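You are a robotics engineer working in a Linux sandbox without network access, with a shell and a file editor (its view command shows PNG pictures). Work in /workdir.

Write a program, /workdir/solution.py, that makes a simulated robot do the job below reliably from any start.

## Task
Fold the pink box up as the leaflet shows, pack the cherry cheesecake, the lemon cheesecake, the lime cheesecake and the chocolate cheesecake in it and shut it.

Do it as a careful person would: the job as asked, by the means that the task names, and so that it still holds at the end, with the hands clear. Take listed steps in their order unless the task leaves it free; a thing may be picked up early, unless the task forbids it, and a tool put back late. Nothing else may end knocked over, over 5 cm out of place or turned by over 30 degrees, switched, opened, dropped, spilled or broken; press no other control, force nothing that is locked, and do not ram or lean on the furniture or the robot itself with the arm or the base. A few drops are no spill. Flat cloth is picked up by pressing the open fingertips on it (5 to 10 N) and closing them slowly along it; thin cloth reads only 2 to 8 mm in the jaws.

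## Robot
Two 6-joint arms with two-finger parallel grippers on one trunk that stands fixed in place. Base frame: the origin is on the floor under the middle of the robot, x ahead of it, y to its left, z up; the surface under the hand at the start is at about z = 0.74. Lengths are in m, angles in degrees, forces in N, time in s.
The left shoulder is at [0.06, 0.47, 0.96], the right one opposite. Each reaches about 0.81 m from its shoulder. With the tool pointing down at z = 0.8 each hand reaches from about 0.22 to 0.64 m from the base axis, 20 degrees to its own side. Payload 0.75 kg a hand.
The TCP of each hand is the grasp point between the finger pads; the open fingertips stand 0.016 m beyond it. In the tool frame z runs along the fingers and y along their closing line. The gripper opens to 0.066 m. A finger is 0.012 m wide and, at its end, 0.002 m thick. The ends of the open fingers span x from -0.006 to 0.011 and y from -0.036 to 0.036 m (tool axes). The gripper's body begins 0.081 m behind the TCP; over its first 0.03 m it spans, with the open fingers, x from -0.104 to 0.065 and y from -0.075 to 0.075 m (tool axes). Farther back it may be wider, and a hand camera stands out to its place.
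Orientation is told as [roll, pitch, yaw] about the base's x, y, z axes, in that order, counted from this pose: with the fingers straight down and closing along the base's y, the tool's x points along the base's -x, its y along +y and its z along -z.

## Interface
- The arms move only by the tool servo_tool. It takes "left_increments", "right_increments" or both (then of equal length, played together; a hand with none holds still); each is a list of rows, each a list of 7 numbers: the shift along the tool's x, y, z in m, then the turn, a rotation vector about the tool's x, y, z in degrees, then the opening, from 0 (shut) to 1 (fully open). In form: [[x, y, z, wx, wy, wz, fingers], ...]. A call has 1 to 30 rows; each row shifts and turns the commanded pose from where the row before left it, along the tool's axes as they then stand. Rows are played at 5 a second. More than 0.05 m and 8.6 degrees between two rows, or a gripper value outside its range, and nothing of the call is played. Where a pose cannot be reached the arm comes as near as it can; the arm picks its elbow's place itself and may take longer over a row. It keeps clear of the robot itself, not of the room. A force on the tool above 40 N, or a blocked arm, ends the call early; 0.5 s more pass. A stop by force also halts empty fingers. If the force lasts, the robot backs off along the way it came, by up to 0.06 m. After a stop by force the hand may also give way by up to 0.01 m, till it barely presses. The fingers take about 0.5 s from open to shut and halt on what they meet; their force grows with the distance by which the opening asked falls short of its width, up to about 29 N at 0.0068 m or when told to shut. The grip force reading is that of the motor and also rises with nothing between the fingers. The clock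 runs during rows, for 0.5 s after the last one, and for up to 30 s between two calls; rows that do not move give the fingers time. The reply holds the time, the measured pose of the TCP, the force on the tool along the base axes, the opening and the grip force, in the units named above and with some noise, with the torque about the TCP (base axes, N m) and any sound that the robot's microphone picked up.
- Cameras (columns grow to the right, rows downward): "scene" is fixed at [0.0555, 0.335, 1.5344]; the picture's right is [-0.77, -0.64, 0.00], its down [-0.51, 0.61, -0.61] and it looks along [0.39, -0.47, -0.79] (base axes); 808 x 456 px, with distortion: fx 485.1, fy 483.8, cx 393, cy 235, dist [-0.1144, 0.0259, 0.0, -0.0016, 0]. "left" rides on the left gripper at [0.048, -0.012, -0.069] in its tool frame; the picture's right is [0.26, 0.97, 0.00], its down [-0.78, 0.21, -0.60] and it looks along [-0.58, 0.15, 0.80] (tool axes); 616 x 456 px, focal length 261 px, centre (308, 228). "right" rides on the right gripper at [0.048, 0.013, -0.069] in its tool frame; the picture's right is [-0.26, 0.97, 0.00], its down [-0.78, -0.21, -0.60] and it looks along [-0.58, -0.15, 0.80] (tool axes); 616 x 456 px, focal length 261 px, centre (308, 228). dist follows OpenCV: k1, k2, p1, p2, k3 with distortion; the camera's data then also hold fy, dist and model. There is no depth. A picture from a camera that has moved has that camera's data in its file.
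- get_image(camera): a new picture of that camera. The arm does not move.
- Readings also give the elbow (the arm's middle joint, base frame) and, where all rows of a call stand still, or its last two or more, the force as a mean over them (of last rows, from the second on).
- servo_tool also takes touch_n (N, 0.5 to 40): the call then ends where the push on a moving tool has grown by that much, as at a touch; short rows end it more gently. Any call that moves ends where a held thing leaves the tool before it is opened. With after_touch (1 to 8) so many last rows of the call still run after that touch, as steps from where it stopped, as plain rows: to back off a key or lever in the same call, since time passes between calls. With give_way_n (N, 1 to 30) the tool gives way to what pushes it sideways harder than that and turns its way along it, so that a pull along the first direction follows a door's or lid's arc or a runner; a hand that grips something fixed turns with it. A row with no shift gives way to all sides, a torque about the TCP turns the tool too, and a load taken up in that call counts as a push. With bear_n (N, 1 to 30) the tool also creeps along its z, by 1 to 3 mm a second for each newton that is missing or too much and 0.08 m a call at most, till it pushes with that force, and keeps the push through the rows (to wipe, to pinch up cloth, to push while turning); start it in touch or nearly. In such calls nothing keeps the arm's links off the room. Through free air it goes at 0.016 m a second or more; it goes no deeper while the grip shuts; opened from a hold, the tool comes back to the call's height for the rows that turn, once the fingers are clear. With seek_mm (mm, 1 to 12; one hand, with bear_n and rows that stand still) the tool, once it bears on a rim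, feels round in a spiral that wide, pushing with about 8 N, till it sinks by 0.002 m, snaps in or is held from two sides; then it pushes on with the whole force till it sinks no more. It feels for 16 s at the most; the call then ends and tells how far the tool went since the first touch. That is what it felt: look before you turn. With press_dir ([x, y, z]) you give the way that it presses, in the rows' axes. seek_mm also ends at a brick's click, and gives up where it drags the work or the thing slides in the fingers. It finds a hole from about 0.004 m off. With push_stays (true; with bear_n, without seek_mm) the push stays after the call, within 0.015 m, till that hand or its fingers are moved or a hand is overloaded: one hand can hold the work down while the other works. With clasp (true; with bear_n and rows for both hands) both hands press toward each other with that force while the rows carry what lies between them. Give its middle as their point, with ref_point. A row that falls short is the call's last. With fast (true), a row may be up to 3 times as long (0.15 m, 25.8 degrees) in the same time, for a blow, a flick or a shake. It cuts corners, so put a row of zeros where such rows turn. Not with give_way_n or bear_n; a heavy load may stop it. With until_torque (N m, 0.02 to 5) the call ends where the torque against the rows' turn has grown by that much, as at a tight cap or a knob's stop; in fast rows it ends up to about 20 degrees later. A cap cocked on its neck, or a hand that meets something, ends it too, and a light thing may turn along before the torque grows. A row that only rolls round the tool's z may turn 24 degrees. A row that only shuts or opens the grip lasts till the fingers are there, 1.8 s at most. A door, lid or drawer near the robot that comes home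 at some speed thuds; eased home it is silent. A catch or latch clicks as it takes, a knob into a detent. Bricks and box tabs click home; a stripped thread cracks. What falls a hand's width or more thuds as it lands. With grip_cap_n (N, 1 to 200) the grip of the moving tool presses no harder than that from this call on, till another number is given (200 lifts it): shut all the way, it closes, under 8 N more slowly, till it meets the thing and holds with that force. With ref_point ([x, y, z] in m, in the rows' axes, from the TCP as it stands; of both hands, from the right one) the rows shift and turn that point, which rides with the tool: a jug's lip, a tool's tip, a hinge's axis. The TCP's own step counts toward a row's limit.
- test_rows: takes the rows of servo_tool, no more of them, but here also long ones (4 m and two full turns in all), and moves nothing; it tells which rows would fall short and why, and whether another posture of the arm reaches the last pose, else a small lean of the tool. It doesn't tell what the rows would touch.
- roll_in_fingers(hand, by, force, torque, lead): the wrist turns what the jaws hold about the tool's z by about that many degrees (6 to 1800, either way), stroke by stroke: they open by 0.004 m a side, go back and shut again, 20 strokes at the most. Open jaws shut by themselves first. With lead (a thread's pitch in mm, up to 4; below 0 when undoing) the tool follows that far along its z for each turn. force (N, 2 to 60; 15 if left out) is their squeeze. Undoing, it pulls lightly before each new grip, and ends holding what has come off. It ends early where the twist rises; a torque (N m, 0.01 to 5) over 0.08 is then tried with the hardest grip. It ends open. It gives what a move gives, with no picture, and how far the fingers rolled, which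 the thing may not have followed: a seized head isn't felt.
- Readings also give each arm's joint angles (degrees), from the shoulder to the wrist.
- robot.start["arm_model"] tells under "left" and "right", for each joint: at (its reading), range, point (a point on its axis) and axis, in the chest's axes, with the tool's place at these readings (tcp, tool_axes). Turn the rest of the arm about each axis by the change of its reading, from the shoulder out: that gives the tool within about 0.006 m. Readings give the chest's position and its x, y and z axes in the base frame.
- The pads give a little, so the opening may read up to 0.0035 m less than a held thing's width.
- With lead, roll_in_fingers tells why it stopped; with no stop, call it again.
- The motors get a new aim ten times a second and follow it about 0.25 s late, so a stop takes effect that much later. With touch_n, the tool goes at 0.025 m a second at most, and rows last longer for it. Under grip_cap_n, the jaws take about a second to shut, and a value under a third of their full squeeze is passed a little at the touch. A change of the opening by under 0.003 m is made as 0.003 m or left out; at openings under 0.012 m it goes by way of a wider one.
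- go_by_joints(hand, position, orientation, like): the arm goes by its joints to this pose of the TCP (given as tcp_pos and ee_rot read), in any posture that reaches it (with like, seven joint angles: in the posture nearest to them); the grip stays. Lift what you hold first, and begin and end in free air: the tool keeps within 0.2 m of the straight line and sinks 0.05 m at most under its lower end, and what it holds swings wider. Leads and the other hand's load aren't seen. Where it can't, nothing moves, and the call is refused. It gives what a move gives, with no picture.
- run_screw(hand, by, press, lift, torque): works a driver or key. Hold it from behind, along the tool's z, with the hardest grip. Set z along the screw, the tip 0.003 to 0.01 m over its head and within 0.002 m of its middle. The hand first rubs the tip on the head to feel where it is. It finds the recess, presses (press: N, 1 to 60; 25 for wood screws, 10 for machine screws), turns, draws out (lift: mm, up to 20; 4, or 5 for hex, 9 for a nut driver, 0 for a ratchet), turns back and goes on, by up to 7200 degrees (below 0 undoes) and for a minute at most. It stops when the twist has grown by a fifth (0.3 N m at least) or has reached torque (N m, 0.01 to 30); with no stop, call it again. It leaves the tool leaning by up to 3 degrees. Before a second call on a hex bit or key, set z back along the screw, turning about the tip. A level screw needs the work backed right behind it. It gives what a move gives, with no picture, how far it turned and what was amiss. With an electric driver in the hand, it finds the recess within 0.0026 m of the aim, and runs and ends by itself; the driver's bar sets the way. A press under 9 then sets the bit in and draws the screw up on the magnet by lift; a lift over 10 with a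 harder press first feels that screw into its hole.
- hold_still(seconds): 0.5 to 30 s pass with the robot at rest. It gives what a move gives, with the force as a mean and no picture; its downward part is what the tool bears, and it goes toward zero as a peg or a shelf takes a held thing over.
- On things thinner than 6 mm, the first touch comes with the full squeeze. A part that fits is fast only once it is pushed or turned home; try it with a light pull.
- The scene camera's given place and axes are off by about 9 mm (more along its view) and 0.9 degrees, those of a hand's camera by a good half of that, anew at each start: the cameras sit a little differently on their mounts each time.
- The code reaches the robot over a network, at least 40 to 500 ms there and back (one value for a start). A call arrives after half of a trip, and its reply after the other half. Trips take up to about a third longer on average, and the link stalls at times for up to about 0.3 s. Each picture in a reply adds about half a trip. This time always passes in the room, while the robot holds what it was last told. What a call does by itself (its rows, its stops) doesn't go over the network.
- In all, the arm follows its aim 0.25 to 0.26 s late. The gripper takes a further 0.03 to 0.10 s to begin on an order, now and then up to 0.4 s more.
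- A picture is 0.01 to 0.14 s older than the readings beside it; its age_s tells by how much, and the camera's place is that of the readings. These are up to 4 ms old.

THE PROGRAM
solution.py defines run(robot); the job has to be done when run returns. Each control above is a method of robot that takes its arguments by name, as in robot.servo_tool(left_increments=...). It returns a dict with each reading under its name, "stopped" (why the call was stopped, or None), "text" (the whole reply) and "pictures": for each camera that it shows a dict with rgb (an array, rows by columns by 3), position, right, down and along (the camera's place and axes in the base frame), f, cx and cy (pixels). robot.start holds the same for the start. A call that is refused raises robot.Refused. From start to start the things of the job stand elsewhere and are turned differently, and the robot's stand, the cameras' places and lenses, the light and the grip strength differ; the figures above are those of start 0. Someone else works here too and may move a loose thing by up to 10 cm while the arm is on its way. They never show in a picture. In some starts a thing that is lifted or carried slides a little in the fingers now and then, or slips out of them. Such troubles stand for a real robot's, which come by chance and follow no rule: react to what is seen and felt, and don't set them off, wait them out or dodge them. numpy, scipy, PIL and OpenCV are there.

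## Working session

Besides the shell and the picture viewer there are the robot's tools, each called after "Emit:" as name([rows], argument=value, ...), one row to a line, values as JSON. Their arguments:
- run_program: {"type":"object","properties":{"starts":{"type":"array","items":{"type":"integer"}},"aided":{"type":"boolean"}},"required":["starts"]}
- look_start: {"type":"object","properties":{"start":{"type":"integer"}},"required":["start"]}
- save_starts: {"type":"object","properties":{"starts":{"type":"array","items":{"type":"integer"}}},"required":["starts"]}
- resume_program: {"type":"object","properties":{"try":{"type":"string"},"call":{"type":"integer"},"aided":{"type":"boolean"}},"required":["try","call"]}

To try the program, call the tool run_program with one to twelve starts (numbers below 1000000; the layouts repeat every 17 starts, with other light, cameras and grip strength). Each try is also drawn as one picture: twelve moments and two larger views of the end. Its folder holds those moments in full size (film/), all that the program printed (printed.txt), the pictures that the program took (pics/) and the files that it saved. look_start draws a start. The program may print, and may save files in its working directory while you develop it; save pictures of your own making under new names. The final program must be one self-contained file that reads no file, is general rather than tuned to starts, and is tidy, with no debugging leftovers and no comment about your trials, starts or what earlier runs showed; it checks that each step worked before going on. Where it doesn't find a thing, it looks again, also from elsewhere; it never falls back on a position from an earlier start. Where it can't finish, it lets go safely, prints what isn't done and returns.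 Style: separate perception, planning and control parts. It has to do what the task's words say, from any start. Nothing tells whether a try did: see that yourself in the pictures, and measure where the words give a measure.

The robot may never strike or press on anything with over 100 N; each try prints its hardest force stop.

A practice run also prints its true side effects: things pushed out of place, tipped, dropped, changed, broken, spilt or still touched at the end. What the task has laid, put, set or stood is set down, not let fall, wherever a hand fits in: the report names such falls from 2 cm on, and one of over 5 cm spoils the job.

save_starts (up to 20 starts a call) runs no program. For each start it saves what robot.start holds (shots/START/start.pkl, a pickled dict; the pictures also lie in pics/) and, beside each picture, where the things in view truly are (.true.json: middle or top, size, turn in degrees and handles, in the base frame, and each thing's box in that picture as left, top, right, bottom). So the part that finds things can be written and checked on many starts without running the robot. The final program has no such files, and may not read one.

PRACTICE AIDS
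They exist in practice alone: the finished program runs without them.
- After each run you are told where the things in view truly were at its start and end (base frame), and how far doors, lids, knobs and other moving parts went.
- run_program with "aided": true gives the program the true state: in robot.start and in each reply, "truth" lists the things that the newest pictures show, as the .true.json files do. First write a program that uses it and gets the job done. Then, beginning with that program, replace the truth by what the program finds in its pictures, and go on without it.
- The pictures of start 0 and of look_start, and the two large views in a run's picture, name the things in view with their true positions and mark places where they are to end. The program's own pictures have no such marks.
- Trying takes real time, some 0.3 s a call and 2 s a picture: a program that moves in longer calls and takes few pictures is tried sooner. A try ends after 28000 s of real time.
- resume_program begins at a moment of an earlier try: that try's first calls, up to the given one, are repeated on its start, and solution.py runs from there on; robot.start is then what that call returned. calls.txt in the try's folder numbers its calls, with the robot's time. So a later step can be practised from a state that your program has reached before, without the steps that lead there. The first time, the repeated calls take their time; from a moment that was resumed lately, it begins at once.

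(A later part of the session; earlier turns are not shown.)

View /workdir/tmp/m1.png

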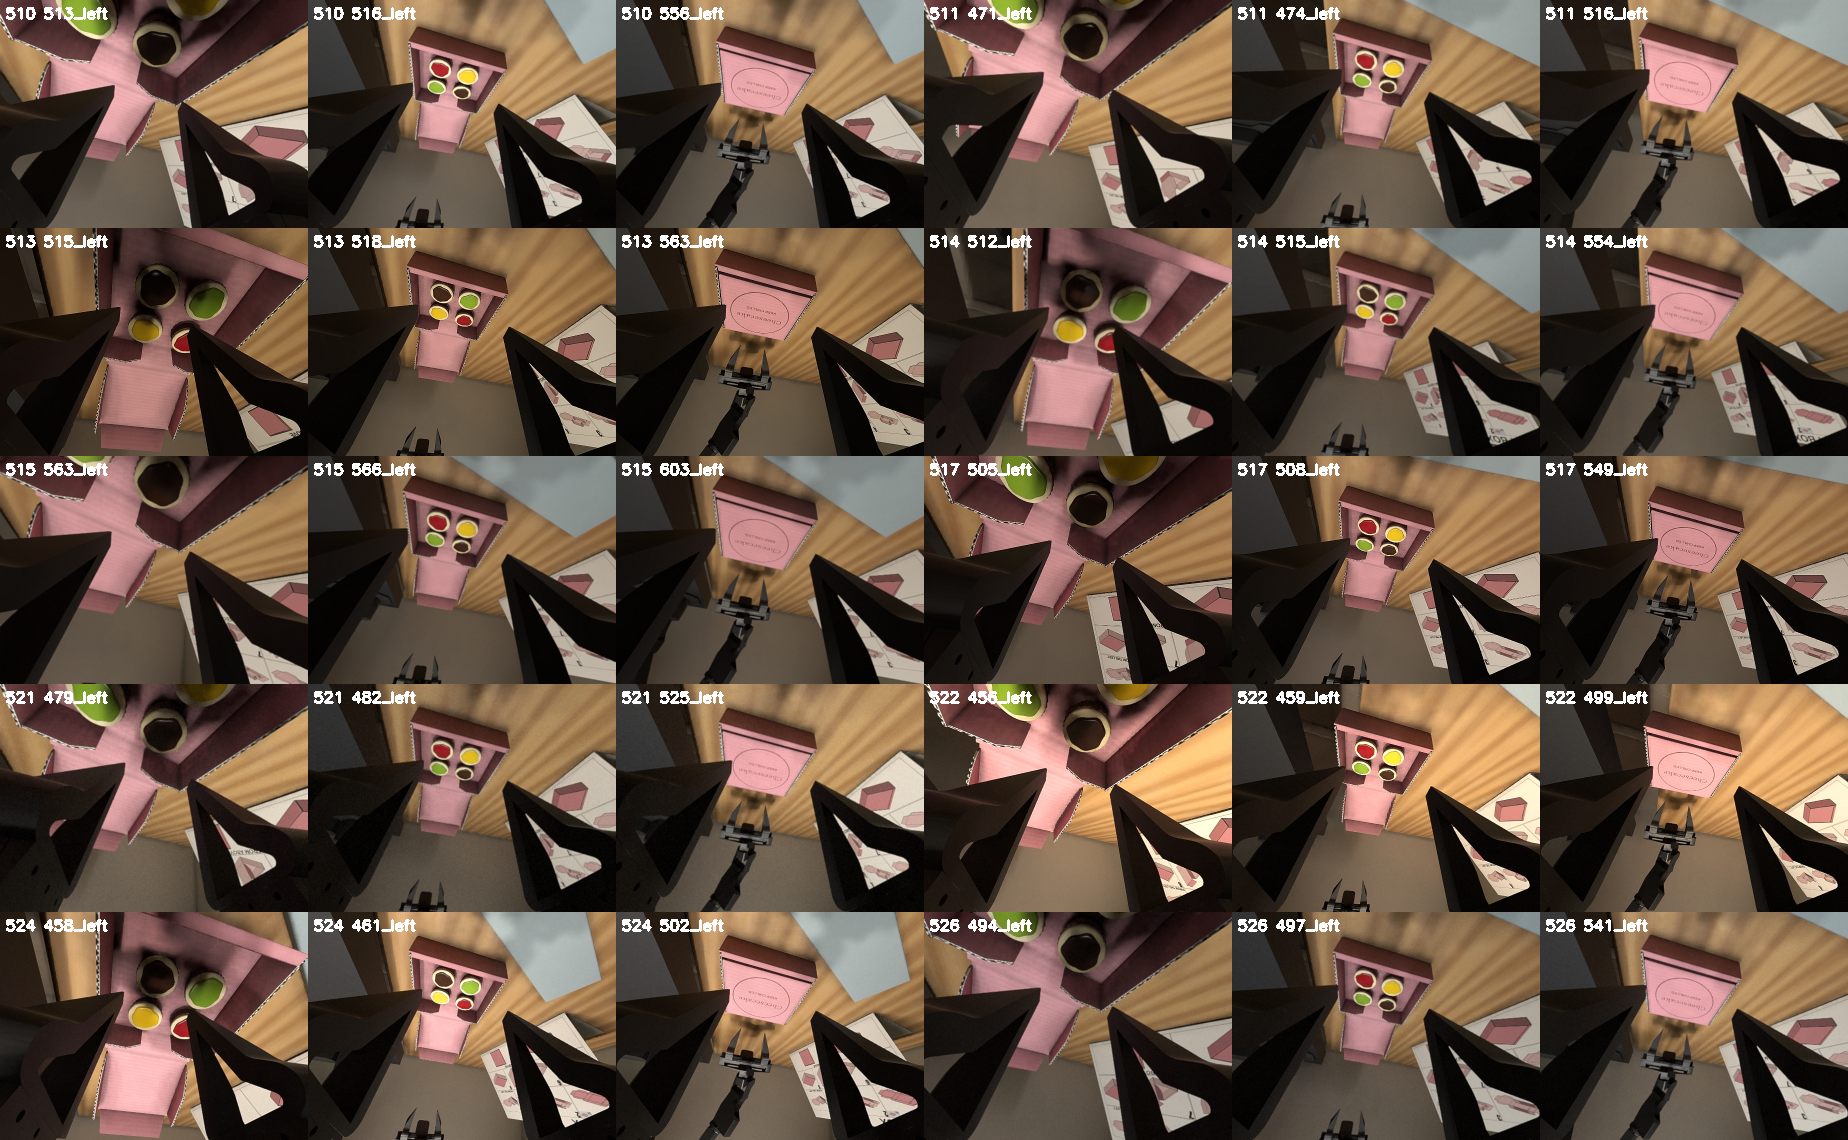

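View /workdir/runs/089_start511/film.png

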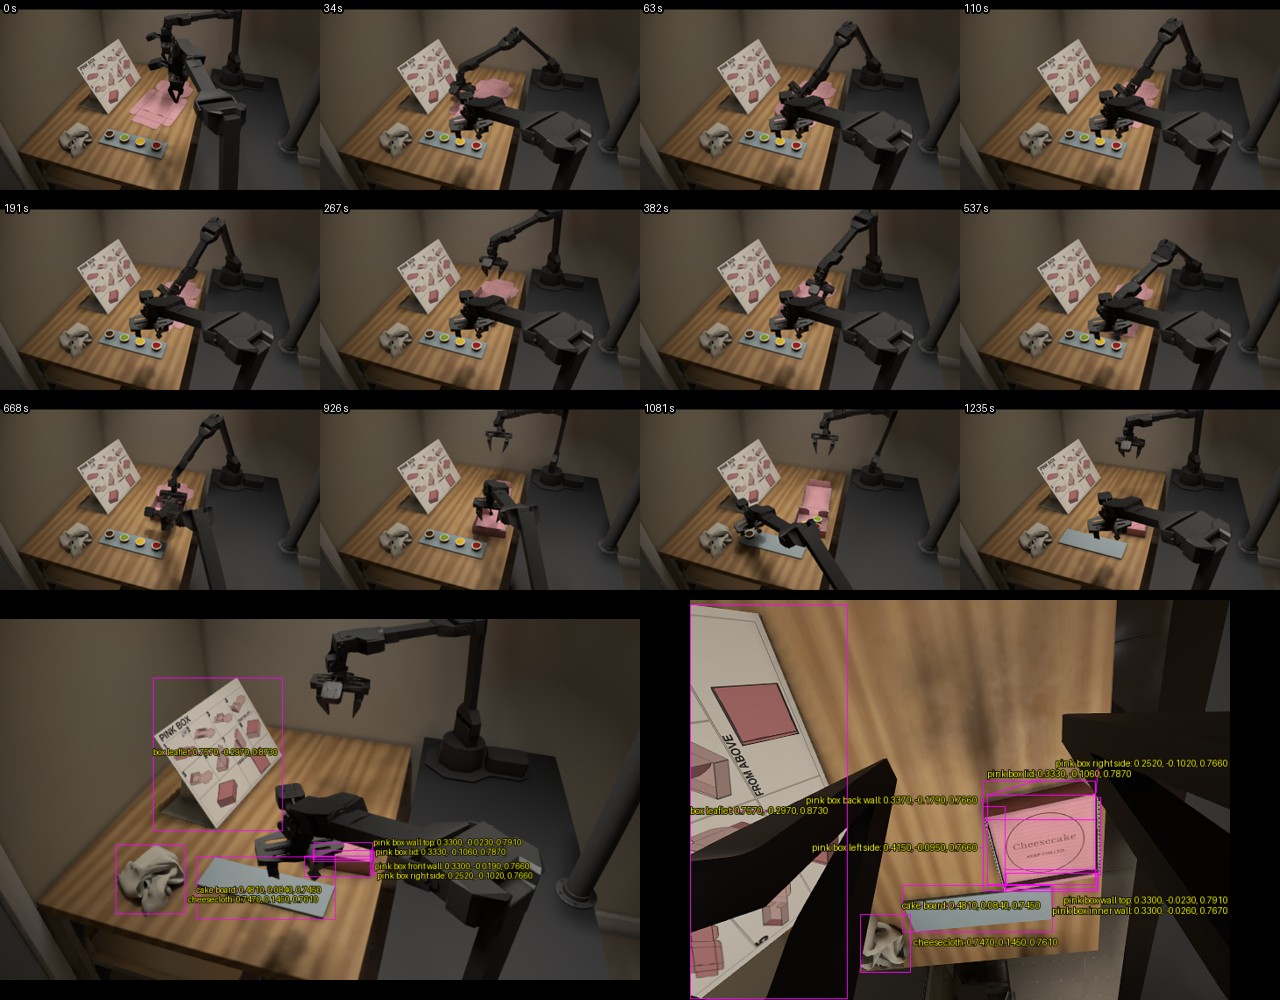

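```bash
cd /workdir; cmp solution.py src/final.py && cmp solution.py runs/089_start511/solution.py && echo same; sed -n 1,40p solution.py; grep -nE "open\(|pickle|imwrite|imread|truth|sys\.path|import " solution.py; echo ---; grep -niE "\b(trial|start [0-9]|run [0-9]|earlier|debug|todo|hack|tuned|observed|we saw)\b" solution.py; echo ---; grep -n "print(" solution.py; awk 'length>110' solution.py | wc -l; sed -n 318,452p src/parts/p5_job.py
```

```text
same
"""Fold the pink box up, pack the four cheesecakes in it and shut it.

The file has five parts: models, perception, planning, control and the job itself.

The box frame has its origin under the middle of the box's base. Its x axis points to the right
side, its y axis to the back wall and the lid, its z axis up. Poses and the world's state are in
metres and radians. Dimensions and planned moves are written in millimetres and degrees.
"""
import contextlib
import functools
import itertools
import re
from collections import Counter, namedtuple
from dataclasses import dataclass, replace

import cv2
import numpy as np
from scipy.spatial import ConvexHull
from scipy.spatial.transform import Rotation


class Setback(Exception):
    """A step did not go as planned; the hands have to let go and the scene be looked at anew."""


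class Unreachable(Setback):
    """An arm cannot take a pose."""


class Refusal(Setback):
    """The robot did not take a call, and nothing has moved."""


class Slipped(Setback):
    """What the fingers held has left them."""


# ==================================================================================================
# Models: rigid motions, the arms, the hands and the card blank
# ==================================================================================================
9:import contextlib
10:import functools
11:import itertools
12:import re
13:from collections import Counter, namedtuple
14:from dataclasses import dataclass, replace
16:import cv2
17:import numpy as np
18:from scipy.spatial import ConvexHull
19:from scipy.spatial.transform import Rotation
---
---
2024:                print('Not done:', '; '.join(title for title, _ in steps[number:]))
2027:        print('The box is folded, packed and shut.')
2038:                print(f'{title}: {setback}')
2175:                print(f'withdraw: {setback}')
1
        """Close the jaws over a panel, hold it there for so many seconds and ease it back."""
        rig, rest, press = self.rig, crease.rest(stages[-1][0], held), crease.BENDING_PRESS
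        self.world.expect(8, **{crease.hinges[0]: rest})
        keys = [replace(rig.goal['right'].on(inverse(box)).pressing(press), rows=3)]
        for fold, roll in stages:
            key, over = crease.touching(inset, (fold, roll), press, 2), fold - roll - 85
            keys.append(key.jaws(key.width - np.clip(1 + over / 10, 1, 1.5)))
        rig.move(box, turn=4, grip=Rig.FULL_GRIP, right=keys)
        rig.wait(held)

        # The jaws answer a row sooner than the arm, so they are told a row later.
        back = [crease.touching(inset, stage, 7) for stage in stages[::-1]
                if stage[0] > rest or stage is stages[-1]]
        rig.move(box, right=[key.jaws(last.width) for last, key in zip(back, back[1:])] + back[-1:])

    def unpinch(self, crease, inset, box):
        """Open the jaws about the standing finger and lift them off the panel."""
        rig, rest = self.rig, self.world.angle(crease.hinges[0])
        roll = np.degrees(np.arcsin(rig.goal['right'].pose[:3, 2] @ box[:3, :3] @ crease.outward))
        upright = max(0, min(roll, rest - 60))
        width = min(OPEN, max(rig.arms['right'].opening, rig.gap('right')) + 4)
        wider = min(OPEN, max(width, crease.width(inset, rest, upright) + 12))
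        loose, clear = crease.key(inset, roll, width), crease.key(inset, upright, wider)
        rig.move(box, step=15, grip=Rig.FULL_GRIP, right=[
            replace(loose.pressing(6), rows=2), loose.raised(4), replace(clear.raised(9), rows=3),
            clear.raised(65)])

    def crease_up(self, name, stages, view, target, enough, least):
        """Pinch a panel, and then ever farther, until its angle is enough or at last the least one."""
        crease = CREASES[name]
        for pinches in range(9):
            if self.world.angle(*crease.hinges) > (enough if pinches < 7 else least):
                return
            self.bring_box(*stages)
            self.pinch(crease, target + 4 * np.clip(pinches - 3, 0, 4))
            self.inspect('right', view)
        raise Setback('the panel does not stay up')

    def raise_sides(self):
        """Raise the far side first, unless the box has to be turned for it by the near one."""
        planner, names = self.planner, ['side_l', 'side_r']
        if self.world.angle('side_l') < 5 and not planner.suits('side_l') and planner.station(
                ['side_l'], planner.places_near('side_l', turning=False), 0.002)[1] < 0.002:
            names.reverse()
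        for name in names:
            self.crease_up(name, [name], ABOVE_BASE, 144, 82, 77)

    def twist(self, name):
        """Grip a panel by its faces, fold it over and ease it back to where it rests."""
        rig, world, twist = self.rig, self.world, TWISTS[name]
        rig.travel('right', twist.key(world.folds).backed(45).jaws(26), world.box)
        box = self.aim('right')
        folds, rest = world.folds, rest_angle(twist.target, twist.held)
        rig.approach('right', twist.key(folds), box)
        self.doubts[name] = -20, 120
        world.nudge(4, 2)
        rig.grasp('right', 'the card', (0.8, 6))
        world.loosen(30, name)
        rig.move(box, rest=4, right=twist.sweep(folds, world.angle(name)))
        if rig.gap('right') < 0.8:
            raise Setback('the card slipped from the fingers')
        world.expect(4, **{name: rest})
        if twist.held:
            rig.wait(twist.held)
        back = twist.sweep(folds, rest)[-2::-1]
        rig.move(box, step=12, right=back + [back[-1].jaws(20, rows=3), back[-1].backed(45)])

    def fold_ears(self):
        def open_ears():
            return [ear for ear in EARS if self.world.angle(ear) < TWISTS[ear].least]

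        for ear in open_ears():
            self.bring_box('ears', 'front', 'roll')
            self.pin('left', FRONT_PINS[ear[-2:]], 14)
            self.twist(ear)
            self.world.loosen(2, 'side' + ear[-2:])
        self.release()
        self.rig.travel('left', LEFT_PARK)
        self.inspect('right', ABOVE_BASE)
        if open_ears():
            raise Setback('an ear has sprung back')

    def raise_front(self):
        rig, world = self.rig, self.world
        if world.angle('front') > 25:
            return
        self.crease_up('inner', ('front', 'roll'), ABOVE_FRONT, 60, 16, 14)
        self.bring_box('front', 'roll')
        self.pin('right', BASE_PINS['right'], 19)
        (above, low), wedge, away = front_scoop()
        rig.travel('left', above, world.box)
        box = self.aim('left')
        rig.approach('left', low, box)
        self.doubts.update(front=(0, 70), inner=(0, 60))
        rig.move(box, step=7, rest=4, left=wedge)
        rig.move(box, step=12, left=away)
        world.expect(6, front=35)
        world.loosen(4, 'inner', *EARS[::3])
        world.nudge(3, 1)
        self.inspect('left', BEFORE_FRONT)
        if world.angle('front') < 25:
            raise Setback('the front wall did not come up')

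    def roll_front(self):
        rig, world = self.rig, self.world
        if not self.locked and not self.front_stands():
            self.bring_box('roll')
            self.pin('right', BASE_PINS['right'], 19)
            creased = world.angle('top', 'inner') > 60
            rolls = [front_roll(tilt, creased) for tilt in (30, 32, 34, 37, 40)]
            keys = [[key for stroke in roll for key in stroke.keys] for roll in rolls]
            begin, *strokes = rolls[self.planner.choose('left', keys, world.box, 0)[0]]
            rig.clicks = 0
            rig.travel('left', begin.keys[0].backed(25), world.box)
            box = self.aim('left')
            self.doubts.update(front=(0, 95), top=(0, 90), inner=(0, 130))
            rig.approach('left', begin.keys, box)
            world.expect(15, front=55, top=15, inner=60)
            for stroke in strokes:
                rig.move(box, step=stroke.step, rest=stroke.rest, left=stroke.keys)
            self.release('right')
            self.lock(self.draw_in())
        world.expect(3, top=77, inner=102)
        self.doubts = {} if self.locked else dict(top=(20, 90), inner=(60, 125))
        self.go_to_view('right', ABOVE_LID)
        self.check_front()
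        self.press_front(15)

    def front_stands(self):
        return 78 < self.world.angle('front') < 100

    def check_front(self):
        """See that the front wall stands, as it only does while its tabs hold."""
        self.doubts['front'] = 30, 95
        self.inspect('left', BEFORE_FRONT)
```

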